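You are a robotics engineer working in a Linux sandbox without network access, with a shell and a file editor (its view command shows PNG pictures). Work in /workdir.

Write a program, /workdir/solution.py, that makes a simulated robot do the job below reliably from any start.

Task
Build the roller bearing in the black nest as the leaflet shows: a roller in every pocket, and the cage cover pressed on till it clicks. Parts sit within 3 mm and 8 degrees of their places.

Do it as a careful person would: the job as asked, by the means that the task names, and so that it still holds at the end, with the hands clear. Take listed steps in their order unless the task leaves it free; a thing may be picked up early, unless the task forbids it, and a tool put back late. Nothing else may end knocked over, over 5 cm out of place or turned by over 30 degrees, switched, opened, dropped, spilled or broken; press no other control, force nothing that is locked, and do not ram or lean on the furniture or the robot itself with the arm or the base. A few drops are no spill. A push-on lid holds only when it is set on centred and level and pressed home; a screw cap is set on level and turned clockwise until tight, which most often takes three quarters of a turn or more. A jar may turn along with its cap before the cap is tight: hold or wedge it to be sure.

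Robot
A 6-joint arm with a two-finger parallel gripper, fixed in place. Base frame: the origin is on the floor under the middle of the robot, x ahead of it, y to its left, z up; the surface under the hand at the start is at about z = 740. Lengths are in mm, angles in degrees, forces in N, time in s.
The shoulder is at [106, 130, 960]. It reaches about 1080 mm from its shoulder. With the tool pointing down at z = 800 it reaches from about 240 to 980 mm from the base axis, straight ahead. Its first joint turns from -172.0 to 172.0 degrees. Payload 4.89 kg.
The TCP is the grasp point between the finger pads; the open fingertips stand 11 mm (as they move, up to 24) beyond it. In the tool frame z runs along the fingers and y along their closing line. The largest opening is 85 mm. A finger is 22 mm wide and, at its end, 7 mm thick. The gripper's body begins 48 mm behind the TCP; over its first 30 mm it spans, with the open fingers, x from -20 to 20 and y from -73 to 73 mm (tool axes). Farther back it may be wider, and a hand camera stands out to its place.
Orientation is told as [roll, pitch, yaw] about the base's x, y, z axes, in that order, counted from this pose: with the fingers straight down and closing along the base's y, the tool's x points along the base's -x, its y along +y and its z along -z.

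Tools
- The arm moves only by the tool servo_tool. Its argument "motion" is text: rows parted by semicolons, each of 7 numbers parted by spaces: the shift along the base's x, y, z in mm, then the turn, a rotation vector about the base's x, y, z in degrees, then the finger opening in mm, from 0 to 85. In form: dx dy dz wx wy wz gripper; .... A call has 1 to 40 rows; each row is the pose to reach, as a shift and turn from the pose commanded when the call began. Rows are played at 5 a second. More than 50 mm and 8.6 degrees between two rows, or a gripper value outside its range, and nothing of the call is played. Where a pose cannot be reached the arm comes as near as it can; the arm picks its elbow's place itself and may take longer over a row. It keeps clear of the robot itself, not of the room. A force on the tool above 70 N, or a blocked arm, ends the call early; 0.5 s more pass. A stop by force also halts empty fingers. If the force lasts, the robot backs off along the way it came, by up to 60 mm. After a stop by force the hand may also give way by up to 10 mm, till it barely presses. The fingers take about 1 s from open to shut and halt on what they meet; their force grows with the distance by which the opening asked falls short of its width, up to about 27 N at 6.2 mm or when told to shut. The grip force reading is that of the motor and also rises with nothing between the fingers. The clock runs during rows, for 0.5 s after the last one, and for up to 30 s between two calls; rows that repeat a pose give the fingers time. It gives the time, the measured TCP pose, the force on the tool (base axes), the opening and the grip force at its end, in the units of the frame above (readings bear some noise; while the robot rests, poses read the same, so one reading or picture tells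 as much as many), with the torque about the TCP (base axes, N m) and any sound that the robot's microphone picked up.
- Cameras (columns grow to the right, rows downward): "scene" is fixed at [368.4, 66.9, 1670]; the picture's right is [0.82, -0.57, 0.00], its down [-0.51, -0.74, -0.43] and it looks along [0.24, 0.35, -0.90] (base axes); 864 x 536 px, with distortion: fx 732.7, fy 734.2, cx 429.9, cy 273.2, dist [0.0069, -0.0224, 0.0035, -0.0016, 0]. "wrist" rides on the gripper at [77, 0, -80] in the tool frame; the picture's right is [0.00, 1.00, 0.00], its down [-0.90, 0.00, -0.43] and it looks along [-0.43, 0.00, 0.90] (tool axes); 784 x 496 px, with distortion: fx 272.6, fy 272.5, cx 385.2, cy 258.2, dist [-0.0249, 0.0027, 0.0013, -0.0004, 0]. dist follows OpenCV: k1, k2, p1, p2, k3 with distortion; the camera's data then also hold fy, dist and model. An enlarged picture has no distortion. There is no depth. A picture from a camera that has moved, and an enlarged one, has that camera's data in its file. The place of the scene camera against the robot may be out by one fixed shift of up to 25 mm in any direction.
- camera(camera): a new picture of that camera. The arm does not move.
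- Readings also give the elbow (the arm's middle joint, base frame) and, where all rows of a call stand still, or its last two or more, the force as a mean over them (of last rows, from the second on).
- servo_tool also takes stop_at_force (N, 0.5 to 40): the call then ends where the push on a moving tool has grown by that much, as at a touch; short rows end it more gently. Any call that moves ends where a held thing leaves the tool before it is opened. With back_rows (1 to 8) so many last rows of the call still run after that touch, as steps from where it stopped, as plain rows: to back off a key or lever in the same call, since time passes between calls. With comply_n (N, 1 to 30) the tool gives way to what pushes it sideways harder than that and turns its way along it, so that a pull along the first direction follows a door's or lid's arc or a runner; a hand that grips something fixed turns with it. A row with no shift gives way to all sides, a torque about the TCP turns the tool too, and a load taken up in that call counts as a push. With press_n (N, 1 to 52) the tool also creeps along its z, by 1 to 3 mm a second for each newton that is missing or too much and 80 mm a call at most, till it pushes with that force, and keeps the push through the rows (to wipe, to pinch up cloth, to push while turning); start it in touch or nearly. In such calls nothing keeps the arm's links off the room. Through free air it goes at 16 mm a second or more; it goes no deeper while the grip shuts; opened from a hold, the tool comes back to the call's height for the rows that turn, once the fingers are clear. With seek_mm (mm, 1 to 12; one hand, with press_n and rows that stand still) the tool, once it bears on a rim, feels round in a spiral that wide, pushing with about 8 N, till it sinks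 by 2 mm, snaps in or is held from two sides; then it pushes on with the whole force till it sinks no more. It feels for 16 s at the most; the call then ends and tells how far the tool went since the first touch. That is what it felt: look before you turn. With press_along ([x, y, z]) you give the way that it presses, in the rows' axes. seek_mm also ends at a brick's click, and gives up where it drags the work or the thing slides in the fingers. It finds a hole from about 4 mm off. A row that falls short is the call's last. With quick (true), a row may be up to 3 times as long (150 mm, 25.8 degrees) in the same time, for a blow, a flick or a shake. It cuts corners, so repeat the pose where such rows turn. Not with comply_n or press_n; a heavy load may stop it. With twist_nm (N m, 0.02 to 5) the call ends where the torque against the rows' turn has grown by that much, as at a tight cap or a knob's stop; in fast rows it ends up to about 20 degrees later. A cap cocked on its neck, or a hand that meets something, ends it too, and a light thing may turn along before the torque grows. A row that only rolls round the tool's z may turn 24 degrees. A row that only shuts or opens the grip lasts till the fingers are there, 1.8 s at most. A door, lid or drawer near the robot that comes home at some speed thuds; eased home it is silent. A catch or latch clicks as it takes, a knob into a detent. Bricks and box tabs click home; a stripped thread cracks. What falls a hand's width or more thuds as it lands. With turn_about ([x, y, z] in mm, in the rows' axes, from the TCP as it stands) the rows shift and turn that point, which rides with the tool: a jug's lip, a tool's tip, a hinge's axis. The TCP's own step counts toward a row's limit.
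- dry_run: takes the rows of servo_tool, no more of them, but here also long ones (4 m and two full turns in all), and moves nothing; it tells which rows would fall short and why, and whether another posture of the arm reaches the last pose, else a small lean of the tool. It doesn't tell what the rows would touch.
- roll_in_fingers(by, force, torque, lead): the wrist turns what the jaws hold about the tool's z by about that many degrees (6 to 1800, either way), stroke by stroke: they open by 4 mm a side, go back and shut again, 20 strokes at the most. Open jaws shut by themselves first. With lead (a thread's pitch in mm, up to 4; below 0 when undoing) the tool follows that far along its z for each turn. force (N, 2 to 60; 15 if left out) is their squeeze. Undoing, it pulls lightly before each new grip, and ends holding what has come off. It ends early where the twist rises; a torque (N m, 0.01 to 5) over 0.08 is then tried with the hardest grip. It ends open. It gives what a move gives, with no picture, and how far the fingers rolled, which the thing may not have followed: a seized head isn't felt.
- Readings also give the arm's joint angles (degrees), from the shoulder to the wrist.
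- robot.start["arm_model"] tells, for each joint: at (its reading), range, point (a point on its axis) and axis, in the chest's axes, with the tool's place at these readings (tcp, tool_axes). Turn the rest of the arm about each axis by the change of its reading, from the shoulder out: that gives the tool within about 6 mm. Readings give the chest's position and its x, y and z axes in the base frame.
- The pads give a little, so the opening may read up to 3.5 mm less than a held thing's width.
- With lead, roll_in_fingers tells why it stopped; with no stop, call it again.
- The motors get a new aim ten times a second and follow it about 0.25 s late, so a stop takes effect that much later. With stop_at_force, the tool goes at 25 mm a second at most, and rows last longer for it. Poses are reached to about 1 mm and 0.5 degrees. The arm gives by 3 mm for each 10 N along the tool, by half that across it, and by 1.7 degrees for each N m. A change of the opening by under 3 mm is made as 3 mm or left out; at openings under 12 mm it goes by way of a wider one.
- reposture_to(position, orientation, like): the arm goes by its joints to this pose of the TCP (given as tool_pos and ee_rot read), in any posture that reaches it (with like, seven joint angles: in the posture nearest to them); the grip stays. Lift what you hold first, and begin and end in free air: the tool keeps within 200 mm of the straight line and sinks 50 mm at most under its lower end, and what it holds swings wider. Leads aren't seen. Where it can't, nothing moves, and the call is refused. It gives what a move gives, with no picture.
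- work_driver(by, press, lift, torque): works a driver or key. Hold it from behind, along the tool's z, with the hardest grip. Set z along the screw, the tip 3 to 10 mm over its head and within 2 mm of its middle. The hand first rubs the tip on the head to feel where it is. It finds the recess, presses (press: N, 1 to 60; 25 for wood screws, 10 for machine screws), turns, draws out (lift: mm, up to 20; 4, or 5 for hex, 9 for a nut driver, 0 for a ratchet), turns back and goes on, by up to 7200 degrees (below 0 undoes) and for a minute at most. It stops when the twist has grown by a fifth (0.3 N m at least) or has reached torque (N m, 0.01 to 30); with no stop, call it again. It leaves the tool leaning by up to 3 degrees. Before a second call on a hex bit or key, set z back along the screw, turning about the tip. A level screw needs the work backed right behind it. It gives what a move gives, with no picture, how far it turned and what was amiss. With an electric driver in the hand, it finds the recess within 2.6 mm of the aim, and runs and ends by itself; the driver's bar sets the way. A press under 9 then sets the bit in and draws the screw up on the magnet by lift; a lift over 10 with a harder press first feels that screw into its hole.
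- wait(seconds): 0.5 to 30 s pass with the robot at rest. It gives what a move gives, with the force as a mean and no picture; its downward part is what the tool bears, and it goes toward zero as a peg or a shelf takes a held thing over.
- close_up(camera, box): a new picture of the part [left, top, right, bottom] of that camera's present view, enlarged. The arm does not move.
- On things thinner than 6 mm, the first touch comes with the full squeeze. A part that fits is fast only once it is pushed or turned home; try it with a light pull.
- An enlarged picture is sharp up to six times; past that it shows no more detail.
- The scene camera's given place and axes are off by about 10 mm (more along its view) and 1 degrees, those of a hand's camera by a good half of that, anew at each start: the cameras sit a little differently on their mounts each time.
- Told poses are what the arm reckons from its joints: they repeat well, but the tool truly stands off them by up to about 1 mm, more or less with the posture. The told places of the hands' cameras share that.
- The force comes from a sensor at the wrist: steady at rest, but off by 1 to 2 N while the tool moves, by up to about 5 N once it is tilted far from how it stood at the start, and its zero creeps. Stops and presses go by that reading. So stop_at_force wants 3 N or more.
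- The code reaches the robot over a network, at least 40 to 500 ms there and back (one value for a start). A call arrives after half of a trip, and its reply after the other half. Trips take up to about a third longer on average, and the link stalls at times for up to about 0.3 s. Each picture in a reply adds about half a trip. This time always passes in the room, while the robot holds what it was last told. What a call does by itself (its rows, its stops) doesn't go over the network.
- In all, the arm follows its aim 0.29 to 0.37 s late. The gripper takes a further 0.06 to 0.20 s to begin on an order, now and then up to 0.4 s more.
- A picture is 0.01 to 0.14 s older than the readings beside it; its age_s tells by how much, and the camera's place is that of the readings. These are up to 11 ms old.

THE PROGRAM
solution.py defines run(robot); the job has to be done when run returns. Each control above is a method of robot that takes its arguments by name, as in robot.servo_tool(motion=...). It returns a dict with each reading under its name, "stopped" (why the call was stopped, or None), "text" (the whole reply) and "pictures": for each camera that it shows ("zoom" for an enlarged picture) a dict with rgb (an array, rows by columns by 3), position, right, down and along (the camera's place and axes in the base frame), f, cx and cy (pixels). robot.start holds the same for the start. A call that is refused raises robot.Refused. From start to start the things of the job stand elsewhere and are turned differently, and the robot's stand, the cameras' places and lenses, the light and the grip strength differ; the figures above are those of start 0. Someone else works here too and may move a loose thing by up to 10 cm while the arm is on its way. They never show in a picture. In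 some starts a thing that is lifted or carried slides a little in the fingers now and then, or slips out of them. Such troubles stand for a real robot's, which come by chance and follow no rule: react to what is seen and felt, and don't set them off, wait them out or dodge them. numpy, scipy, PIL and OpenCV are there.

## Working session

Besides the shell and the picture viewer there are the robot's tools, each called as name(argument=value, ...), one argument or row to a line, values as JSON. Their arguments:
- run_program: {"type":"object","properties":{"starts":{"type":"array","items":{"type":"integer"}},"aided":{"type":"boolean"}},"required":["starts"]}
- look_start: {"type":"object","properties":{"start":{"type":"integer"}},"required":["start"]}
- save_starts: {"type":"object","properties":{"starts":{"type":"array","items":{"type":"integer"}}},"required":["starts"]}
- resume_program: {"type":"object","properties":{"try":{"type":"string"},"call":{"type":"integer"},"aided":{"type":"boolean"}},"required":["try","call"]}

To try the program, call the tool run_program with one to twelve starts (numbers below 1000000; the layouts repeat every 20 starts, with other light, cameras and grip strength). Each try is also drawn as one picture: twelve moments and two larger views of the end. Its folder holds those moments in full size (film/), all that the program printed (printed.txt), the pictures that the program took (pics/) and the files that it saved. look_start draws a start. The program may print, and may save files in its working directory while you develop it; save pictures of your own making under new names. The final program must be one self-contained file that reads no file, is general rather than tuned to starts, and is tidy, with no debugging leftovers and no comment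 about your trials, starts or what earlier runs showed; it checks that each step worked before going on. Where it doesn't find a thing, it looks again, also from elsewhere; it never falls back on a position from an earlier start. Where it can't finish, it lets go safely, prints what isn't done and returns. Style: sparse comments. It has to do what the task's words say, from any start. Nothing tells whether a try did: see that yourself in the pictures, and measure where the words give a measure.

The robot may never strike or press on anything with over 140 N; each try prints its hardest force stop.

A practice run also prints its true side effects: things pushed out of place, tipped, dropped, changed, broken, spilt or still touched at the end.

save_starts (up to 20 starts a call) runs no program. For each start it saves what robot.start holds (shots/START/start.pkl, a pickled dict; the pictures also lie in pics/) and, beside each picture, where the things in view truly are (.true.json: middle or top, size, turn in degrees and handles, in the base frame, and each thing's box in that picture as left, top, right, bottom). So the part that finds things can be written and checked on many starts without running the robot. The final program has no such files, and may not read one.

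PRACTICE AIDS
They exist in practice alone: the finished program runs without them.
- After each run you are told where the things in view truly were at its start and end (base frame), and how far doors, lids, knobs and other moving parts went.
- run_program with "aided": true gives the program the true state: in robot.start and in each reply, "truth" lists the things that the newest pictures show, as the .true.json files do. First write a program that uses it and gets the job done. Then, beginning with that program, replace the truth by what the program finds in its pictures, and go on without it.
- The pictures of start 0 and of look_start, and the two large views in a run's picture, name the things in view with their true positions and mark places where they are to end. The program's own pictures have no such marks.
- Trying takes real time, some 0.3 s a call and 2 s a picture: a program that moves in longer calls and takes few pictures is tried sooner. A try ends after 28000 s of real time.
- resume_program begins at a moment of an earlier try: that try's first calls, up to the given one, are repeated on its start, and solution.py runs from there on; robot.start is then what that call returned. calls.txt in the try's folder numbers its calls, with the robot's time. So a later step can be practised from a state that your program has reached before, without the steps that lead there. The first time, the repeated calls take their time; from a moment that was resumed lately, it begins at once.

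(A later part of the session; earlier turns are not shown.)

```bash
cd /workdir && sed -n 500,980p solution.py
```

```text
    return max(fits, key=lambda one: one[1])


def spins(part, angle):
    return [UP * angle] if part is CAGE else []


def fit_standing(view, part, top):
    """The pose of an upright part near top, and the fit's score. It may stand higher or lower."""
    level, score = fit(view, part.edges, pose(top), level_shifts(7), spins(part, 20), 4000)
    free, free_score = fit(view, part.edges, level, sight_shifts(view, level[:3, 3], 1.5, 16), spins(part, 3), 3000)
    return (free, free_score) if abs(free[2, 3] - top[2]) > 3.5 and free_score > score + 0.012 else (level, score)


def fit_tilted(view, part, top):
    """The pose of a part that leans on something near top, and the fit's score."""
    def attempt(frame, sideways, height, lean, trials, coarseness):
        shifts = sight_shifts(view, frame[:3, 3], sideways, height)
        turns = [*(lean * frame[:3, :2].T), *(frame[:3, :3] @ spin for spin in spins(part, 1.5 * lean))]
        return fit(view, part.edges, frame, shifts, turns, trials, coarseness)

    leans = [[0, 0, 0], *(22 * heading(np.arange(0, 360, 60.0))), *(45 * heading(np.arange(0, 360, 36.0)))]
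    guesses = (pose(top - UP * part.height / 2, turn(lean)) @ pose(UP * part.height / 2) for lean in leans)
    found = sorted((attempt(guess, 13, 20, 14, 4000, 2.0) for guess in guesses), key=lambda one: -one[1])
    return best_of(attempt(frame, 2, 9, 5, 4000, 1.0) for frame, _ in found[:3])


def fit_on_side(view, part, frame, reach, yaw, trials):
    """Refines the pose of a lying part. A roller is taken to lie level at the given height."""
    middle = frame @ pose(-UP * part.height / 2)
    sight = (middle[:3, 3] - view.eye) @ middle[:3, :3]
    shifts, turns = level_shifts(reach), [UP * yaw]
    if part is not ROLLER:
        shifts = sight_shifts(view, middle[:3, 3], reach, 6)
        turns += [yaw * heading(bearing(frame[:3, 2]) + 90)] + [frame[:3, :3] @ spin for spin in spins(part, yaw)]
    edges = body_edges(part, sight / np.linalg.norm(sight))
    middle, score = fit(view, edges, middle, shifts, turns, trials, coarseness=2 if reach > 12 else 1)
    return middle @ pose(UP * part.height / 2), score


def fit_lying(view, part, middle):
    """The pose of a part that lies on its side near middle, and the fit's score."""
    on_side = turn([0, 90, 0]) @ turn(UP * 180 / POCKETS)
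    guesses = (pose(middle, turn(UP * yaw) @ on_side) @ pose(UP * part.height / 2)
               for yaw in range(0, 360 if part is CAGE else 180, 20))
    reach = 12 if part is ROLLER else 18
    found = sorted((fit_on_side(view, part, guess, reach, 11, 5000) for guess in guesses), key=lambda one: -one[1])
    return best_of(fit_on_side(view, part, frame, 2, 8, 3000) for frame, _ in found[:3])


def pocket_look(view, top):
    """How well a seated roller fits at top, and how much brass shows there."""
    disc = np.vstack([radius * heading(np.arange(0, 360, 30.0)) for radius in (1.5, 3, 4.2)])
    _, score = fit(view, ROLLER.edges, pose(top), sight_shifts(view, top, 1.3, 4), trials=500)
    return score, view.sample(view.materials, (top + disc)[None])[0, :, 2].mean()


def find_stray(before, after, nest):
    """The middle and the direction of the largest new thing on the nest, or None."""
    grid = Grid(nest[:3, 3], 120, 1.0)
    points = grid.level(nest[2, 3] + 25)
    seen = before.sample(before.clear, points) * after.sample(after.clear, points) > 0.9
    change = after.sample(after.tints, points) - before.sample(before.tints, points)
    change = np.linalg.norm(change - np.median(change[seen], 0), axis=-1) * seen
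    labels, _ = ndimage.label(grid.band_mean(change > 0.3, 0, 4) > 0.5)
    on_nest = np.abs((grid.xy - nest[:2, 3]) @ nest[:2, :2]).max(-1) < NEST_HALF + 2
    areas = np.bincount(labels[on_nest & (labels > 0)], minlength=1)
    if areas.max() < 45:
        return None
    cells = grid.xy[labels == areas.argmax()]
    middle = cv2.minEnclosingCircle(cells.astype(np.float32))[0]
    return at_height(middle, nest[2, 3] + 25), bearing(np.linalg.eigh(np.cov(cells.T))[1][:, 1])


# ---------------------------------------------------------------- the table

Layer = namedtuple("Layer", "thing steel brass red")


class Chart:
    """The table seen from above, pieced together from wrist pictures at three heights."""

    LEVELS = (7.0, 21.0, 27.0)

    def __init__(self, nest, ahead, ring_in):
        self.nest, self.ahead, self.ring_in = nest, ahead, ring_in
        self.table = nest[2, 3] - NEST_HEIGHT
        self.grid = Grid(nest[:3, 3], 570, 1.5)
        self.sums = np.zeros((len(self.LEVELS), *self.grid.xy.shape[:2], 4), np.float32)
        self.weights = np.zeros((*self.sums.shape[:-1], 1), np.float32)
        self.update()

    def add(self, view, replace=True):
        for sums, weights, level in zip(self.sums, self.weights, self.LEVELS):
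            points = self.grid.level(self.table + level)
            steepness = (view.eye[2] - self.table - level) / np.linalg.norm(view.eye - points, axis=-1)
            weight = ((view.sample(view.clear, points) > 0.99) * steepness ** 6)[..., None]
            keep = 1 - replace * ramp(weight, 0.05, 0.15)
            sums[:] = keep * sums + weight * view.sample(view.materials, points)
            weights[:] = keep * weights + weight
        self.update()

    def erase(self, place, radius):
        self.sums[:, self.distance(place) < radius] = 0
        self.update()

    def update(self):
        seen = self.weights > 0.02
        maps = seen * self.sums / (self.weights + 1e-6)
        self.low, self.middle, self.high = (Layer(*np.moveaxis(layer, -1, 0)) for layer in maps)
        self.unseen = ~seen[1, ..., 0]
        self.from_nest = np.abs((self.grid.xy - self.nest[:2, 3]) @ self.nest[:2, :2]).max(-1) - NEST_HALF
        self.holder = self.opened(~self.opened(self.low.red + self.middle.red < 1.2, 16), 12)

        radius = self.distance(self.nest[:3, 3])
        core = (radius < OUTER.radius + 1) * OUTER.seat if self.ring_in else (radius < 16) * POST_HEIGHT
        on_nest = NEST_HEIGHT + np.maximum(core, (radius < RIM_RADIUS + 1) * RIM_HEIGHT)
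        self.ground = self.table + np.where(self.from_nest < 1, on_nest, self.holder * HOLDER_HEIGHT)

        # The skyline is the height of the tall things; away from them it falls far below the table.
        back, left, _ = np.moveaxis(apply(np.linalg.inv(self.find_leaflet()), self.grid.level(0)), -1, 0)
        beside = np.maximum(np.abs(left) - LEAFLET_HALF - 10, 0)
        leaflet = np.minimum(LEAFLET_SLOPE * back, LEAFLET_HEIGHT) + 8 - 5 * beside
        other = self.opened((self.low.thing - self.low.steel - self.low.brass > 0.5) & (back > 20) & (beside > 30), 20)
        self.skyline = self.table + np.maximum(leaflet, LEAFLET_HEIGHT - 15 * np.maximum(self.room(other) - 10, 0))

    def find_leaflet(self):
        """The pose of the middle of the leaflet's foot, with x pointing back."""
        covered = (2 * np.minimum(self.low.thing, 1) - 1) * ~self.unseen
        back, left = np.meshgrid(np.arange(80, 340, 2.0), np.arange(-440, 441, 8.0), indexing="ij")
        unusual = 0.0005 * np.hypot(back - 190, left)
        options = []
        for spin in range(-35, 36):
            frame = pose(self.nest[:3, 3], turn(UP * (self.ahead + spin)))
            look = self.grid.lookup(covered, apply(frame, np.dstack([back, left, 0 * back])))
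            strip = ndimage.uniform_filter1d(look, int(LEAFLET_HALF / 4) + 1, axis=1, mode="constant")
            score = ndimage.correlate1d(strip, np.repeat([-0.1, 0.1], 10), axis=0) - unusual - 0.001 * abs(spin)
            cell = np.unravel_index(score.argmax(), score.shape)
            options.append((frame @ pose((back[cell] - 1, left[cell], 0)), score[cell]))
        return best_of(options)[0]

    def distance(self, place):
        return np.linalg.norm(self.grid.xy - place[:2], axis=-1)

    def room(self, mask):
        """Each cell's distance from the mask."""
        return np.minimum(cv2.distanceTransform((~mask).astype(np.uint8), cv2.DIST_L2, 5), 1e4) * self.grid.step

    def spread(self, mask, by):
        return self.room(mask) <= by

    def opened(self, mask, radius):
        """The mask without its parts that are narrower than a disc of that radius."""
        return self.spread(~self.spread(~mask, radius), radius)

    def marks(self, part):
        """How much each cell looks like the middle of that part."""
        mean, low, middle, high = self.grid.band_mean, self.low, self.middle, self.high
        if part is ROLLER:
            lying, standing, in_holder = (mean(layer.steel, 0, 5) - 3 * mean(layer.steel + self.unseen, 13, 17)
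                                          for layer in (low, middle, high))
            score = np.where(mean(high.red, 8, 14) > 0.4, in_holder, np.maximum(standing, 0.7 * lying))
            return score * (mean(middle.brass, 0, 14) < 0.15)
        if part in (OUTER, INNER):
            bore = np.linalg.norm(part.edges.point[:, :2], axis=1).min()
            beside = mean(high.steel, bore - 8, bore - 3) + mean(high.steel, part.radius + 3, part.radius + 7)
            around = mean(middle.steel + self.unseen, part.radius + 14, part.radius + 20)
            lying = mean(middle.steel, 0, 15) - 1.5 * around
            standing = mean(high.steel, bore + 0.5, part.radius - 0.5) - beside
            return np.maximum(standing, 0.6 * lying * (mean(middle.brass, 0, 30) < 0.1))
        score = mean(0.75 * low.thing + 0.25 * low.brass, 20, 28) - mean(low.thing, 0, 12) - mean(low.thing, 36, 42)
        if part is CAGE:
            return np.maximum(score, 0.9 * mean(middle.brass, 0, 25) - mean(middle.steel, 0, 25))
        band = mean(0.4 * middle.thing + 0.6 * middle.brass, 20, 28)
        return np.maximum(0.7 * score, band * mean(middle.steel, 0, 17) - mean(middle.thing, 42, 48))

    def find(self, part, least=0.3):
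        """Places of loose parts of that kind with their scores, the likeliest first."""
        free = (self.skyline < self.table - part.radius) & (self.from_nest > 0)
        return self.grid.peaks(self.marks(part) * free, least, 2 * part.radius)

    def ground_at(self, place, radius=0.0):
        """The highest ground within that radius of the place."""
        return float(self.ground[self.distance(place) <= radius + self.grid.step].max(initial=self.table))

    def top_at(self, part, place):
        """Where the top of an upright part at that place is likely to be."""
        support = self.ground_at(place)
        if part is ROLLER and abs(support - self.table - HOLDER_HEIGHT) < 1:
            support = self.table + HOLDER_FLOOR
        if part is COVER and self.grid.lookup(self.middle.steel, [place])[0] > 0.5:
            support = self.table + PEDESTAL_HEIGHT
        return at_height(place, support + part.height)

    def obstacles(self, centre, reach, spared=0.0):
        """Points on the tops of the low things around centre, except those within spared of it."""
        distance = self.distance(centre)
        loose = np.where(self.spread(self.holder, 8), self.middle.steel, self.middle.thing) > 0.5
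        loose &= (self.middle.red < 0.5) & (self.from_nest > 8) & (self.skyline < self.table + OUTER.height)
        height = np.maximum(self.ground - self.table, loose * OUTER.height) * (distance > spared)
        points = np.dstack([self.grid.xy, self.table + height])[::2, ::2]
        return points[((height > 0) & (distance < reach))[::2, ::2]]

    def headroom(self, tool, gap):
        """The least height of the hand at that pose above the tall things."""
        points = apply(tool, hand_points(round(gap)))
        return float((points[:, 2] - self.grid.lookup(self.skyline, points)).min())

    def crowding(self, tool, gap, points, margin=9.0):
        """How badly the hand comes near the tall things or within margin of the points; 0 if it is clear."""
        headroom = self.headroom(tool, gap)
        if headroom < 0:
            return np.inf
        local = apply(np.linalg.inv(tool), points)
        distance = np.full(len(points), margin)
        for box in finger_boxes(gap) + HAND_BOXES:
            low, high = np.transpose(box)
            distance = np.minimum(distance, np.linalg.norm(local - np.clip(local, low, high), axis=1))
        return float(np.linalg.norm(margin - distance)) + max(0.0, 3 * margin - headroom)

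    def free_spots(self, near):
        taken = (self.low.thing + self.middle.thing > 0.5) | self.unseen
        taken |= (self.from_nest < 0) | (self.skyline > self.table)
        score = np.minimum(self.room(taken), 90) - 0.15 * self.distance(near) + 100
        return [at_height(place, self.table) for place, _ in self.grid.peaks(score, 0, 50, 12)]


# ---------------------------------------------------------------- the arm

class Setback(Exception):
    """A step went wrong in a way that may be made up for."""


class Blocked(Setback):
    """The arm has run into something."""


class Arm:
    """Moves the tool to absolute poses, each given as a place, a yaw and a lean."""

    def __init__(self, robot):
        self.robot = robot
        self.reading = robot.start
        self.mount = np.zeros(6)
        self.lens = View(robot.start["pictures"]["wrist"])
        self.aim = self.lens.tool.copy()
        self.yaw, self.lean, self.opening = float(robot.start["ee_rot"][2]), 0.0, 85.0
        self.table = None
        self.held = None
        self.heard = ""
        model = robot.start["arm_model"]
        joints = np.array(model["point"], float)
        self.shoulder = joints[0] + robot.start["chest position"]
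        across = np.array(model["axis"][1], float)
        self.offset = (joints[6] - joints[0]) @ across
        self.span = sum(np.linalg.norm(np.cross(joints[k + 1] - joints[k], across)) for k in (2, 3))
        self.wrist_link = np.linalg.norm(np.cross(joints[6] - joints[5], UP))
        self.hand_length = joints[5][2] - model["tcp"][2]

    @property
    def place(self):
        return self.aim[:3, 3].copy()

    @property
    def state(self):
        return np.r_[self.place, self.yaw, self.lean]

    @property
    def gap(self):
        return self.reading["finger_gap"]

    def facing(self, place):
        """The first joint's angle for a place: the yaw at which the last joint reads zero."""
        to = np.asarray(place)[:2] - self.shoulder[:2]
        return bearing(to) - np.degrees(np.arcsin(min(1.0, self.offset / np.linalg.norm(to))))

    def spare(self, place, yaw, lean=0.0):
        """How much farther the arm could stretch or fold at that pose; below 0 it is out of reach."""
        along = tool_axes(yaw, lean)[:, 2]
        wrist = place - self.hand_length * along
        across = heading(self.facing(wrist) + 90)
        link = np.cross(along, across)
        forearm_end = wrist - self.wrist_link * link / np.linalg.norm(link) - self.offset * across
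        stretch = np.linalg.norm(forearm_end - self.shoulder)
        return min(self.span - stretch, stretch - 170) if abs(yaw - self.facing(place)) <= 150 else -1.0

    def within_reach(self, place, yaw, lean=0.0):
        """The place, drawn in towards the robot as far as the arm needs."""
        inward = at_height(self.shoulder - place, 0) / apart(self.shoulder, place)
        steps = (place + shift * inward for shift in sorted(range(-150, 400, 10), key=abs))
        return next((step for step in steps if self.spare(step, yaw, lean) > 15), place)

    def move(self, place=None, yaw=None, lean=None, opening=None, step=45.0, rest=0, touch=None):
        """Goes straight to the pose. Returns True if the force rose by touch (N) on the way."""
        goal = np.r_[self.place if place is None else place,
                     self.yaw if yaw is None else yaw, self.lean if lean is None else lean]
        if opening is not None:
            self.opening = float(np.clip(opening, 0, 85))
        for _ in range(10):
            start = self.state
            change = goal - start
            slant = turn_between(tool_axes(self.yaw, self.lean), self.aim)
            angle = np.linalg.norm(change[3:]) + np.linalg.norm(slant)
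            count = int(max(np.linalg.norm(change[:3]) / step, angle / 7)) + 1
            speeds = np.ones(count) if count < 3 or touch else np.r_[0.3, 0.7, np.ones(count - 1), 0.7, 0.3]
            shares = np.r_[np.cumsum(speeds) / speeds.sum(), np.ones(rest)][:, None]
            stopped = self.play(start + shares[:40] * change, (1 - shares[:40]) * slant, touch)
            if stopped and "left the tool" not in stopped:
                if touch:
                    return True
                raise Blocked(f"the arm did not get through ({stopped})")
            if not stopped and len(shares) <= 40:
                break
        return False

    def play(self, states, slants, touch):
        """Plays one call's rows. Returns why they were stopped, or None."""
        frames = [pose(state[:3], turn(slant) @ tool_axes(*state[3:])) for state, slant in zip(states, slants)]
        rows = (np.r_[frame[:3, 3] - self.place, turn_between(self.aim, frame), self.opening] for frame in frames)
        motion = "; ".join(" ".join(f"{value:.3f}" for value in row) for row in rows)
        self.reading = self.robot.servo_tool(motion=motion, **({"stop_at_force": touch} if touch else {}))
        self.heard += str(self.reading.get("heard") or "")
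        stopped = self.reading["stopped"]
        axes = Rotation.from_euler("xyz", self.reading["ee_rot"], degrees=True).as_matrix() @ tool_axes(0)
        measured = pose(self.reading["tool_pos"], axes)
        short = apart(measured[:3, 3], states[-1]) > 6 or np.linalg.norm(turn_between(measured, frames[-1])) > 4
        if stopped or short:
            yaw = max(states, key=lambda state: np.trace(tool_axes(*state[3:]).T @ axes))[3]
            self.aim, self.yaw = measured, yaw + wrap(bearing(axes[:, 1]) - 90 - yaw)
            self.lean = float(np.degrees(np.arcsin(-axes[2, 0])))
        else:
            self.aim, (self.yaw, self.lean) = frames[-1], states[-1][3:]
        if self.held and (self.gap < self.held - 3.5 or "left the tool" in str(stopped)):
            self.held = None
            raise Setback("the part slipped out")
        if short and not stopped:
            raise Setback("a pose was out of reach")
        return stopped

    def look(self, place=None, radius=None):
        """A wrist picture; with a place, enlarged to show that much around it."""
        if place is None:
            picture = self.robot.camera(camera="wrist")["pictures"]["wrist"]
        else:
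            self.lens.told = self.aim @ pose(CAMERA_AT, CAMERA_AXES.T)
            self.lens.remount(self.mount)
            rim = radius * heading(np.arange(0.0, 360, 30))
            pixels = self.lens.project(np.vstack([place + rim, place + rim - UP * min(radius, 20)]))
            size = np.array(self.lens.rgb.shape[1::-1])
            middle = (pixels.min(0) + pixels.max(0)) / 2
            half = np.clip((pixels.max(0) - pixels.min(0)) / 2, size / 12, size / 2)
            middle = np.clip(middle, half, size - half)
            box = [int(v) for v in np.r_[middle - half, middle + half]]
            picture = self.robot.close_up(camera="wrist", box=box)["pictures"]["zoom"]
        view = View(picture, self.mount, self.gap, self.table)
        # The camera's told place is the finer reading of where the tool stands.
        miss = view.tool[:3, 3] - self.place
        self.aim[:3, 3] += miss * (0.35 if np.linalg.norm(miss) < 1.5 else 0.8)
        self.aim[:3, :3] = turn(0.35 * turn_between(self.aim, view.tool)) @ self.aim[:3, :3]
        return view


# ---------------------------------------------------------------- grasps

class Grasp(namedtuple("Grasp", "place yaw lean cost")):
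    @property
    def tool(self):
        return pose(self.place, tool_axes(self.yaw, self.lean))


def pinch(point, width, yaw, lean, along_pad=0.0, cost=0.0):
    """The grasp whose fingertips end at point, along_pad from their middle towards the camera."""
    return Grasp(point - tool_axes(yaw, lean) @ [along_pad, 0, tip_reach(width)], yaw, lean, cost)


def end_grasps(part, frame):
    """Grasps across a part near its top, slanted to its axis as need be. An upright cage is taken on a prong."""
    top, axis = frame[:3, 3], frame[:3, 2]
    on_prong = part is CAGE and tilt(frame) < 10
    yaws = bearing(frame[:3, 0]) + 10 + np.arange(0, 360, 20.0) if on_prong else bearing(axis) + np.arange(0, 360, 7.5)
    for yaw in yaws:
        for lean in range(-54, 43, 3):
            across, along, down = -axis @ tool_axes(yaw, lean)
            slant, roll = np.degrees([np.arctan2(across, down), np.arcsin(np.clip(along, -1, 1))])
            if abs(roll) < 5 and abs(slant) < 43:
                # The grip lies near the fingertips' lower corner, which keeps them off the ground.
                along_pad = np.clip((lean if part is ROLLER else slant) / 2, -5, 5)
                along_pad += np.sign(slant) * 3 * (part is COVER) * ramp(abs(slant), 10, 25)
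                depth = part.depth - (FINGER_HALF - abs(along_pad)) * abs(np.sin(np.radians(min(abs(slant), 25))))
                yield pinch(top - depth * axis, 2 * part.radius, yaw, lean, along_pad, 0.4 * abs(slant) + abs(roll))


def upright_lean(grip):
    """The lean of the hand at which a part with that pose in the tool's frame is upright."""
    return float(np.degrees(np.arctan2(-grip[0, 2], -grip[2, 2])))


def tip_points(gap):
    half, tip = gap / 2, tip_reach(gap)
    return np.array([(x, side * y, z) for x in np.linspace(-FINGER_HALF, FINGER_HALF, 5) for side in (-1, 1)
                     for y, z in ((half, tip), (half + 4, tip), (half + 7.5, tip), (half + 14, tip - 3))])


def wide_of(width):
    return min(width + 14, 85)


# ---------------------------------------------------------------- the job

ORDER = (OUTER, CAGE, INNER, ROLLER, COVER)
LYING_LEAN, STANDING_LEAN = -52.0, 38.0  # of the hand as it takes a lying part and stands it up
LYING_SCORE, STANDING_SCORE = 0.18, 0.37  # the least fit that counts as the part


class Job:
    def __init__(self, robot):
        self.robot = robot
        self.arm = Arm(robot)
        self.floor = TABLE_Z + NEST_HEIGHT
        self.nest = self.chart = self.overview = None
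        self.ahead = 0.0
        self.missing = {part: POCKETS if part is ROLLER else 1 for part in ORDER}
        self.empty_pockets = []
        self.clicked = False
        self.knocks = 0

    @property
    def centre(self):
        return self.nest[:3, 3].copy()

    @property
    def nest_edges(self):
        return NEST_EDGES if self.missing[OUTER] else join([PLATE_EDGES, moved(OUTER.edges, pose(UP * OUTER.seat))])

    def run(self):
        scene = View(self.robot.start["pictures"]["scene"])
        self.calibrate(self.find_nest(nest_candidates(scene, self.floor))[:3, 3])
        self.ahead = leaflet_side(scene, self.nest)
        self.survey()
        self.inspect()
        for part in ORDER:
            self.install(part)
        self.press_cover()

    def finish(self):
        """Leaves the hand empty and well above the work."""
        self.let_go(next((part for part in ORDER if self.missing[part]), COVER))
        self.rise(160)

    def undone(self):
        return ([f"{count} x {part.name} to be seated" for part, count in self.missing.items() if count]
                + ["the cover to be pressed till it clicks"] * (not self.clicked))

    # ------------------------------------------------------------ getting to know the table

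    def find_nest(self, guesses):
        """Looks for the nest at the guesses, then all around. Returns its pose."""
        arm, facing = self.arm, self.arm.facing(self.arm.place)
        around = [arm.shoulder + 550 * heading(facing + spin) for spin in (0, 40, -40, 80, -80)]
        for guess in guesses + around:
            self.look_down(guess, 300)
            view = arm.look()
            for near in nest_candidates(view, self.floor):
                self.look_down(near, 300)
                self.look_down(near, 200)
                close = arm.look(near, 110)
                frame, score = fit_nest(close, near, self.nest_edges)
                if score > 0.3:
                    arm.table = view.table
                    return pose(close.slide(frame[:3, 3], self.floor), turn(UP * bearing(frame[:3, 0])))
        raise Trouble("the black nest was not found")

    def look_down(self, place, height):
        arm, yaw = self.arm, self.arm.facing(place)
        self.rise(height)
        arm.move(arm.within_reach(at_height(place, self.floor + height), yaw), yaw, 0)

    def calibrate(self, near):
        """Finds the wrist camera's true mount and the nest's pose from five views of the nest."""
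        arm = self.arm
        for _ in range(3):
```

```bash
cd /workdir && sed -n 980,1447p solution.py
```

```text
        for _ in range(3):
            yaw = arm.facing(near)
            views, frames = [], []
            for side, spin in ((45, 0), (-45, 0), (0, 110), (0, 0), (0, -110)):
                arm.move(at_height(near + side * heading(yaw + 90), self.floor + 85), yaw + spin, rest=1)
                view = arm.look(near, 72)
                frame, score = fit_nest(view, near)
                if score > 0.4:
                    views.append(view)
                    frames.append(frame)
                    near = frame[:3, 3]
            if len(views) >= 4:
                mount, nest, error = solve_mount(views, frames, self.floor)
                if error < 0.2:
                    arm.mount, self.nest = mount, nest
                    return
            near = self.find_nest([near])[:3, 3]
        raise Trouble("the nest could not be measured")

    def survey(self, shift=0.0):
        """Charts the table afresh from six places around the nest."""
        arm, ahead = self.arm, self.ahead
        chart = Chart(self.nest, ahead, not self.missing[OUTER])
        self.chart = self.chart or chart
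        for forward, left in ((30, 0), (30, 270), (-140, 270), (-140, 0), (-140, -240), (30, -240)):
            place = self.centre + (forward - abs(shift)) * heading(ahead) + (left + 2 * shift) * heading(ahead + 90)
            self.travel(arm.within_reach(place + UP * 180, ahead), ahead, 0, 85)
            chart.add(arm.look(), replace=False)
        self.chart = chart

    # ------------------------------------------------------------ moving about

    def rise(self, height):
        if self.arm.place[2] < self.floor + height - 1:
            self.arm.move(at_height(self.arm.place, self.floor + height), step=20 if self.arm.held else 45)

    def travel(self, place, yaw, lean, opening=None):
        """Goes to a pose above the low things, with a bend towards the robot if tall ones are in the way."""
        arm = self.arm
        self.rise(min(place[2] - self.floor, 85))
        start, goal = arm.state, np.r_[place, yaw, lean]
        gap, step = max(arm.gap, opening or 0), 30 if arm.held else 45
        least = min(0.0, self.chart.headroom(arm.aim, gap))
        routes = []
        for bend, lift in ((0, 0), (50, 0), (100, 0), (150, 50), (220, 120)):
            via = (start + goal) / 2 + np.r_[lift * UP - bend * heading(self.ahead), 0, 0]
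            states = np.r_[np.linspace(start, via, 9)[1:], np.linspace(via, goal, 9)[1:-1]]
            headroom = min(self.chart.headroom(pose(s[:3], tool_axes(*s[3:])), gap) for s in states)
            if headroom >= least and min(arm.spare(s[:3], *s[3:]) for s in states) > 0:
                routes.append((bend / 5 - min(headroom, 40), bend, via))
        if not routes:
            raise Setback("there is no free way")
        _, bend, via = min(routes)
        if bend:
            arm.move(via[:3], *via[3:], opening, step)
        arm.move(place, yaw, lean, opening, step, rest=1)

    def hover(self, grasp, opening=85):
        self.travel(at_height(grasp.place, max(grasp.place[2] + 60, self.floor + 85)), grasp.yaw, grasp.lean, opening)

    def choose(self, grasps, width, centre, spared, most_rise, spin=0.0):
        """The reachable grasp with the most room, raised by at most most_rise to clear the ground; or None."""
        arm, chart = self.arm, self.chart
        facing = arm.facing(centre)
        points = chart.obstacles(centre, 300, spared)
        tips = np.vstack([tip_points(width), tip_points(wide_of(width))])
        grasps = [g._replace(yaw=facing + wrap(g.yaw - facing), cost=g.cost + 0.03 * abs(wrap(g.yaw - facing - spin)))
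                  for g in grasps]
        best = None
        for grasp in sorted(grasps, key=lambda g: g.cost):
            if best and best.cost <= grasp.cost:
                break
            lowest = apply(grasp.tool, tips)
            rise = max(0.0, (chart.grid.lookup(chart.ground, lowest) + 1.1 - lowest[:, 2]).max())
            spare = min(arm.spare(grasp.place + UP * up, grasp.yaw, grasp.lean) for up in (0, 80))
            if rise <= most_rise and spare > 3:
                grasp = grasp._replace(place=grasp.place + UP * rise)
                near = points[points[:, 2] > lowest[:, 2].min() - 1]
                cost = grasp.cost + 2 * rise + max(0, 15 - spare) + chart.crowding(grasp.tool, wide_of(width), near)
                if cost < (best.cost if best else np.inf):
                    best = grasp._replace(cost=cost)
        return best

    def close_on(self, grasp, width, slack=3.0):
        """Goes down to the grasp and shuts the fingers. True if they hold something of that width."""
        arm = self.arm
        if apart(grasp.place, arm.place) > 1.5:
            arm.move(at_height(grasp.place, arm.place[2]))
        if arm.move(grasp.place, step=3, touch=6):
            arm.move(arm.place + UP * 1.2)
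        if arm.place[2] < grasp.place[2] + 4:
            arm.move(opening=0 if slack > 3 else width - 12, rest=2)
            if abs(arm.gap + 0.5 - width) < slack:
                arm.held = arm.gap
                return True
            arm.move(opening=wide_of(width), rest=2)
        self.rise(85)
        return False

    def release(self, clearance=8.0):
        arm = self.arm
        arm.held = None
        arm.move(opening=arm.gap + clearance, rest=2)
        self.rise(85)

    # ------------------------------------------------------------ picking

    def fetch(self, part):
        """Finds and picks up a part, looking again from elsewhere as needed. Returns its pose in the tool's frame."""
        for shift, spin, least in ((None, 0, 0.45), (0, 0, 0.3), (30, 50, 0.3), (-50, -50, 0.25), (70, 90, 0.2)):
            if shift is not None:
                self.survey(shift)
            tried = []
            for _ in range(10):
                found = [(place, score) for place, score in self.chart.find(part, least)
                         if sum(apart(place, other) < 10 for other in tried) < 1 + (score > 0.5)]
                if not found:
                    break
                sure = [place for place, score in found if score > 0.8]
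                place = min(sure, key=lambda p: apart(p, self.centre)) if sure else found[0][0]
                tried.append(place)
                grip = self.pick(part, self.chart.top_at(part, place), spin)
                if grip is not None:
                    return grip
        raise Trouble(f"no {part.name} could be picked up")

    def pick(self, part, top, spin=0.0, charted=True):
        """Tries to take the part near top, looking at it with the hand turned by about spin.

        Returns its pose in the tool's frame, or None.
        """
        arm, chart, width = self.arm, self.chart, 2 * part.radius
        spared = part.radius + (10 if part is COVER else 5)
        grasp = self.choose(end_grasps(part, pose(top)), width, top, spared, np.inf, spin)
        if grasp is None:
            return None
        self.hover(grasp)
        chart.add(arm.look())
        if charted:
            places = [place for place, _ in chart.find(part, 0.15) if apart(place, top) < part.radius + 10]
            if not places:
                return None
            top = chart.top_at(part, places[0])
        frame = self.locate(part, top)
        if frame is None:
            return None
        if tilt(frame) > 60:
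            frame, grasp = self.plan_lying(part, frame)
        else:
            grasp = self.choose(end_grasps(part, frame), width, frame[:3, 3], spared, part.depth - 2.5)
        if grasp is None:
            if tilt(frame) > 30:
                self.shift_aside(part, apply(frame, -UP * part.height / 2), bearing(frame[:3, 2]))
            return None
        grip = self.take(part, frame, grasp)
        if grip is not None and abs(upright_lean(grip)) > 30:
            self.stand_up(part, grip)
            return None
        return grip

    def locate(self, part, top):
        """The part's pose from an enlarged picture, however it stands or lies; or None."""
        view = self.arm.look(top - UP * part.height / 3, part.radius + 20)
        frame, score = fit_standing(view, part, top)
        if part is not ROLLER and score < 0.56:
            tilted, tilted_score = fit_tilted(view, part, top)
            if tilted_score > score + 0.04 and lowest_point(part, tilted) > self.chart.table - 5:
                frame, score = tilted, tilted_score
        if score > STANDING_SCORE and tilt(frame) < 55:
            return frame
        if part is COVER:
            return None
        frame, score = fit_lying(view, part, at_height(top, self.chart.ground_at(top) + part.radius))
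        return frame if score > LYING_SCORE else None

    def take(self, part, frame, grasp):
        """Looks once more from just above the part, grips it and lifts it. Returns its pose in the tool's frame."""
        arm, width = self.arm, 2 * part.radius
        if abs(grasp.yaw - arm.yaw) + abs(grasp.lean - arm.lean) > 20:
            self.hover(grasp)
        height = part.depth + 14 + part.radius * abs(np.sin(np.radians(tilt(frame))))
        arm.move(grasp.place + UP * height, grasp.yaw, grasp.lean, wide_of(width), step=25, rest=1)
        view = arm.look(frame[:3, 3], part.radius + 14)
        if tilt(frame) > 60:
            fresh, score = fit_on_side(view, part, frame, 6, 6, 4000)
        else:
            shifts = sight_shifts(view, frame[:3, 3], 4, 8) if tilt(frame) > 2 else level_shifts(4)
            fresh, score = fit(view, part.edges, frame, shifts, spins(part, 3), 3000)
        if score < (LYING_SCORE if tilt(frame) > 60 else STANDING_SCORE):
            self.rise(85)
            return None
        grasp = grasp._replace(place=grasp.place + fresh[:3, 3] - frame[:3, 3])
        if not self.close_on(grasp, width):
            return None
        grip = np.linalg.inv(pose(at_height(grasp.place, arm.place[2]), grasp.tool[:3, :3])) @ fresh
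        self.chart.erase(apply(frame, -UP * part.height / 2), np.hypot(part.radius, part.height / 2) + 5)
        arm.move(arm.place + UP * max(self.floor + CARRY_HEIGHT - lowest_point(part, frame), 25), step=15)
        return grip

    # ------------------------------------------------------------ parts that have fallen over

    def plan_lying(self, part, frame):
        """The end by which a lying part is best taken, and the grasp; None for that if there is no room."""
        middle, spared = apply(frame, -UP * part.height / 2), part.radius + 0.8 * part.height
        options = [(frame, None, 28.0)]
        for end in (frame,) if part is CAGE else (frame, flipped(part, frame)):
            grasp = self.choose(end_grasps(part, end), 2 * part.radius, middle, spared, 1.5)
            if grasp:
                options.append((end, grasp, grasp.cost))
        return min(options, key=lambda option: option[2])[:2]

    def stand_up(self, part, grip):
        """Stands a part that is held at a steep slant on a free spot, to be taken again from above."""
        lean = upright_lean(grip)
        spot, yaw = self.free_spot(part, [lean])
        place = spot + UP * 0.3 - tool_axes(yaw, lean) @ apply(grip, -UP * part.height)
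        self.set_down(Grasp(place, yaw, lean, 0), spot)

    def shift_aside(self, part, middle, direction):
        """Takes a cylinder from above, however it lies, and lays it on a free spot."""
        options = []
        for width, across, cost in ((2 * part.radius, 0, 0), (part.height, 90, 6)):
            grasps = (pinch(middle - UP * 4.5, width, direction + across + spin, lean, along_pad,
                            cost + abs(along_pad) / 2 + abs(lean) / 2)
                      for spin in (0, 180) for lean in range(-24, 25, 6) for along_pad in (0, -7, 7))
            grasp = self.choose(grasps, width, middle, part.radius + part.height / 2, 4.0)
            if grasp:
                options.append((grasp.cost, width, across, grasp))
        if not options:
            return
        _, width, across, grasp = min(options)
        self.hover(grasp, wide_of(width))
        self.arm.move(grasp.place + UP * (part.radius + 22), step=25)
        if self.close_on(grasp, width, slack=9):
            self.chart.erase(middle, np.hypot(part.radius, part.height / 2) + 5)
            self.lay_aside(part, across)

    def free_spot(self, part, leans):
        """A place on the table and a yaw with room for the hand at each of the leans."""
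        arm, width = self.arm, 2 * part.radius
        options = []
        for spot in self.chart.free_spots(arm.place):
            points = self.chart.obstacles(spot, 300)[::3]
            for spin in range(-120, 121, 30):
                yaw = arm.facing(spot) + spin
                grasps = [pinch(spot + UP * 8, width, yaw, lean) for lean in leans]
                if all(arm.spare(g.place + UP * up, yaw, g.lean) > 25 for g in grasps for up in (0, 80)):
                    cost = sum(self.chart.crowding(g.tool, wide_of(width), points, 20) for g in grasps)
                    options.append((cost + 0.03 * abs(spin) + 0.02 * apart(spot, arm.place), tuple(spot), yaw))
        cost, spot, yaw = min(options, default=(np.inf, None, None))
        if cost == np.inf:
            raise Setback("there is no free spot on the table")
        return np.array(spot), yaw

    def lay_aside(self, part, across=0.0):
        """Puts down what the fingers hold, by touch."""
        arm = self.arm
        self.rise(75)
        spot, yaw = self.free_spot(part, [LYING_LEAN, STANDING_LEAN])
        yaw = min((yaw + across, yaw - across), key=lambda y: abs(y - arm.facing(spot)))
        place = pinch(spot, arm.gap, yaw, arm.lean).place
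        place[2] -= apply(pose(place, tool_axes(yaw, arm.lean)), tip_points(arm.gap))[:, 2].min() - spot[2] - 1.2
        self.set_down(Grasp(place, yaw, arm.lean, 0), spot)

    def set_down(self, grasp, spot):
        arm = self.arm
        self.travel(at_height(grasp.place, self.floor + 75), grasp.yaw, grasp.lean)
        if not arm.move(grasp.place + UP * 26, step=5, touch=8):
            arm.move(grasp.place, step=2, touch=4)
        self.release(10)
        self.travel(arm.within_reach(at_height(spot, self.floor + 100), grasp.yaw), grasp.yaw, 0, 85)
        self.chart.add(arm.look())

    # ------------------------------------------------------------ placing

    def install(self, part):
        """Seats all parts of one kind, making up for slips."""
        setbacks = 0
        while self.missing[part]:
            missing, before = self.missing[part], self.overview
            self.attempt(part, lambda: self.insert(part, self.fetch(part)))
            for retry in range(6):
                stray = self.missing[part] >= missing and find_stray(before, self.overview, self.nest)
                if not stray:
                    break
                self.attempt(part, lambda: self.recover(part, *stray, retry))
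            setbacks += self.missing[part] >= missing
            if setbacks > 8:
                raise Trouble(f"the {part.name} would not go in")

    def attempt(self, part, action):
        """Does one step, tidies up after a setback and looks at the outcome."""
        try:
            action()
        except Setback as setback:
            self.let_go(part)
            if isinstance(setback, Blocked):
                self.knocks += 1
                if self.knocks > 2:
                    raise
                self.survey()
        self.inspect(part)

    def let_go(self, part):
        """Puts down whatever is held: on a free spot, or else right where the hand is."""
        arm = self.arm
        for put_down in (lambda: self.lay_aside(part), self.lower_and_release):
            if arm.held:
                with suppress(Setback):
                    put_down()
        self.rise(85)

    def lower_and_release(self):
        self.arm.move(at_height(self.arm.place, self.chart.ground_at(self.arm.place) + 24), step=4, touch=5)
        self.release()

    def recover(self, part, place, direction, retry):
        """Deals with a part that has landed on or against the nest instead of in its seat."""
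        for _ in range(2):
            place = self.overview.slide(place, self.chart.ground_at(place) + min(part.height / 2, part.radius))
        if part is ROLLER and retry % 2:
            self.shift_aside(part, place, direction + 30 * (retry // 2))
        else:
            top = at_height(place, self.chart.ground_at(place, part.radius - 5) + part.height)
            grip = self.pick(part, top, (0, 50, -50)[retry % 3], charted=False)
            if grip is not None:
                self.insert(part, grip)

    def seat(self, part):
        """Where the held part's top belongs, from the nest's middle; for a roller, in the nearest empty pocket."""
        if part is not ROLLER:
            return UP * part.seat
        if not self.empty_pockets:
            raise Setback("no empty pocket is seen")
        return min(self.empty_pockets, key=lambda pocket: apart(self.centre + pocket, self.arm.place))

    def insert(self, part, grip):
        """Lowers the held part into its seat by touch, with small shifts if it catches."""
        arm = self.arm
        seat = self.seat(part)
        for force, dx, dy in ((7, 0, 0), (10, 0, 0), (10, 1.5, 0), (10, -1.5, 0), (10, 0, 1.2), (10, 0, -1.2)):
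            self.carry(part, grip, seat)
            if not self.nest_in_place(arm.look()):
                self.inspect()
                seat = self.seat(part)
                self.carry(part, grip, seat)
            grip = self.in_hand(part, grip)
            if grip is None:
                break
            place, yaw, lean, _ = self.upright(part, grip, self.centre + seat + turn(UP * arm.yaw) @ [dx, dy, 0.5])
            lowest = apply(pose(place, tool_axes(yaw, lean)), tip_points(arm.gap))[:, 2].min()
            place[2] += max(0, self.floor + (RIM_HEIGHT + 2 if part is OUTER else OUTER.seat + 1.2) - lowest)
            if apart(place, arm.place) > 0.5 or abs(lean - arm.lean) > 0.5:
                arm.move(at_height(place, arm.place[2]), lean=lean)
            arm.move(place, step=2, touch=force)
            if arm.place[2] < place[2] + 2.5:
                self.release()
                return
        self.lay_aside(part)

    def upright(self, part, grip, top):
        """The tool's pose that holds the part upright with its top there, the cage turned as in the leaflet."""
        yaw, lean = self.arm.facing(self.centre), upright_lean(grip)
        if part is CAGE:
            yaw += wrap(self.ahead + 90 - bearing(tool_axes(yaw, lean) @ grip[:3, 0]), 360 / POCKETS)
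        return Grasp(top - UP * part.height - tool_axes(yaw, lean) @ apply(grip, -UP * part.height), yaw, lean, 0)

    def carry(self, part, grip, seat):
        top = self.centre + at_height(seat, CARRY_HEIGHT + part.height)
        self.travel(*self.upright(part, grip, top)[:3])

    def in_hand(self, part, grip):
        """The held part's pose in the tool's frame after any slide, or None if it is held badly."""
        view = self.arm.look(apply(self.arm.aim @ grip, -UP * part.height / 3), part.radius + 12)
        x, y, z = view.tool[:3, :3].T
        pivot = pose(-UP * part.depth / 2)
        edges = moved(join([part.edges, circle(part.radius, 0.9 - part.height, 0, -45, 120)]), np.linalg.inv(pivot))
        guess, spin = view.tool @ grip @ pivot, spins(part, 3)
        firm, firm_score = fit(view, edges, guess, [2 * x, 0.8 * y, 0.4 * z], [y] + spin)
        slides = [(1 if part is ROLLER else 3) * x, y, 9 * z]
        slid, slid_score = fit(view, edges, guess, slides, [20 * y, 3 * x] + spin, 8000)
        if max(firm_score, slid_score) < 0.33:
            return None
        return np.linalg.inv(view.tool) @ (slid if slid_score > firm_score + 0.04 else firm) @ np.linalg.inv(pivot)

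    def press(self, part, force, spin=0.0):
        """Presses on the part's top with both fingertips. Returns what was heard."""
        arm, gap = self.arm, 2 * part.radius - (17 if part is COVER else 9)
        place = self.centre + UP * (part.seat + tip_reach(gap))
        self.travel(place + UP * 30, arm.facing(self.centre) + spin, 0, gap)
        arm.heard = ""
        if not arm.move(place + UP * 4, step=3, touch=6):
            arm.move(place - UP * force * 0.8, step=1, touch=force)
        self.rise(85)
        return arm.heard

    def press_cover(self):
        for force, spin in ((28, 0), (38, 90), (40, 45)):
            heard = self.press(COVER, force, spin)
            self.inspect(COVER)
            if self.missing[COVER]:
                self.install(COVER)
            elif "snap" in heard or "click" in heard:
                self.clicked = True
                return

    # ------------------------------------------------------------ checking

    def nest_in_place(self, view):
        """Whether the nest is about where it was; its pose in this view is taken over."""
        frame, score = fit(view, self.nest_edges, self.nest, level_shifts(4), [UP * 3])
        if score < 0.35:
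            return False
        shift = apart(frame[:3, 3], self.centre)
        self.nest = self.chart.nest = frame
        return shift < 2.5

    def inspect(self, part=None):
        """Looks straight down into the nest and notes whether the part is seated and which pockets are empty."""
        arm = self.arm
        for doubt in range(3):
            yaw = arm.facing(self.centre)
            place = arm.within_reach(self.centre + CAMERA_AT[0] * heading(yaw) + UP * 85, yaw)
            self.travel(place, yaw, 0, None if arm.held else 85)
            self.overview = arm.look()
            if self.nest_in_place(self.overview):
                break
            if doubt == 1:
                self.nest = self.chart.nest = self.find_nest([self.centre])
        view = arm.look(self.centre + UP * OUTER.seat, 46)
        if part not in (None, ROLLER):
            top = self.centre + UP * part.seat
            frame, score = fit(view, part.edges, pose(top), sight_shifts(view, top, 2.5, 5), spins(part, 20), 3000)
            self.missing[part] = int(score < 0.48 or abs(frame[2, 3] - top[2]) > (2.6 if part is COVER else 1.8))
        self.chart.ring_in = not self.missing[OUTER]
        if not arm.held:
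            self.chart.add(self.overview)
        if not self.missing[INNER] and part is not COVER and self.missing[COVER]:
            self.read_pockets(view)

    def read_pockets(self, view):
        """Counts the seated rollers. An empty pocket shows its brass floor; a doubtful one gets more looks."""
        arm = self.arm
        cage, _ = fit(view, prong_edges(), pose(self.centre + UP * CAGE.seat), level_shifts(2), [UP * 20], 3000)
        gaps = apply(cage, PITCH_RADIUS * heading((np.arange(POCKETS) + 0.5) * 360 / POCKETS)) - self.centre
        pockets = [UP * ROLLER.seat + PITCH_RADIUS * heading(bearing(gap)) for gap in gaps]
        looks = [[pocket_look(view, self.centre + pocket) for pocket in pockets]]
        for side in (30, -60, None):
            roller, brass = np.max(looks, 0).T
            if side is None or np.all((roller > 0.4) | (brass > 0.3)):
                break
            arm.move(arm.place + side * heading(arm.yaw + 90), rest=1)
            view = arm.look(self.centre + UP * OUTER.seat, 46)
            looks.append([pocket_look(view, self.centre + pocket) for pocket in pockets])
        seated = roller > np.where(brass > 0.2, 0.42, 0.32)
        self.empty_pockets = [pocket for pocket, empty in zip(pockets, ~seated & (brass > 0.15)) if empty]
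        self.missing[ROLLER] = int(np.sum(~seated))


def run(robot):
    job = Job(robot)
    for stage in (job.run, job.finish):
        try:
            stage()
        except Exception as reason:
            print(f"Stopped: {reason}.")
    undone = job.undone()
    print(f"Not done: {'; '.join(undone)}." if undone else "The bearing is built and its cover has clicked home.")
```

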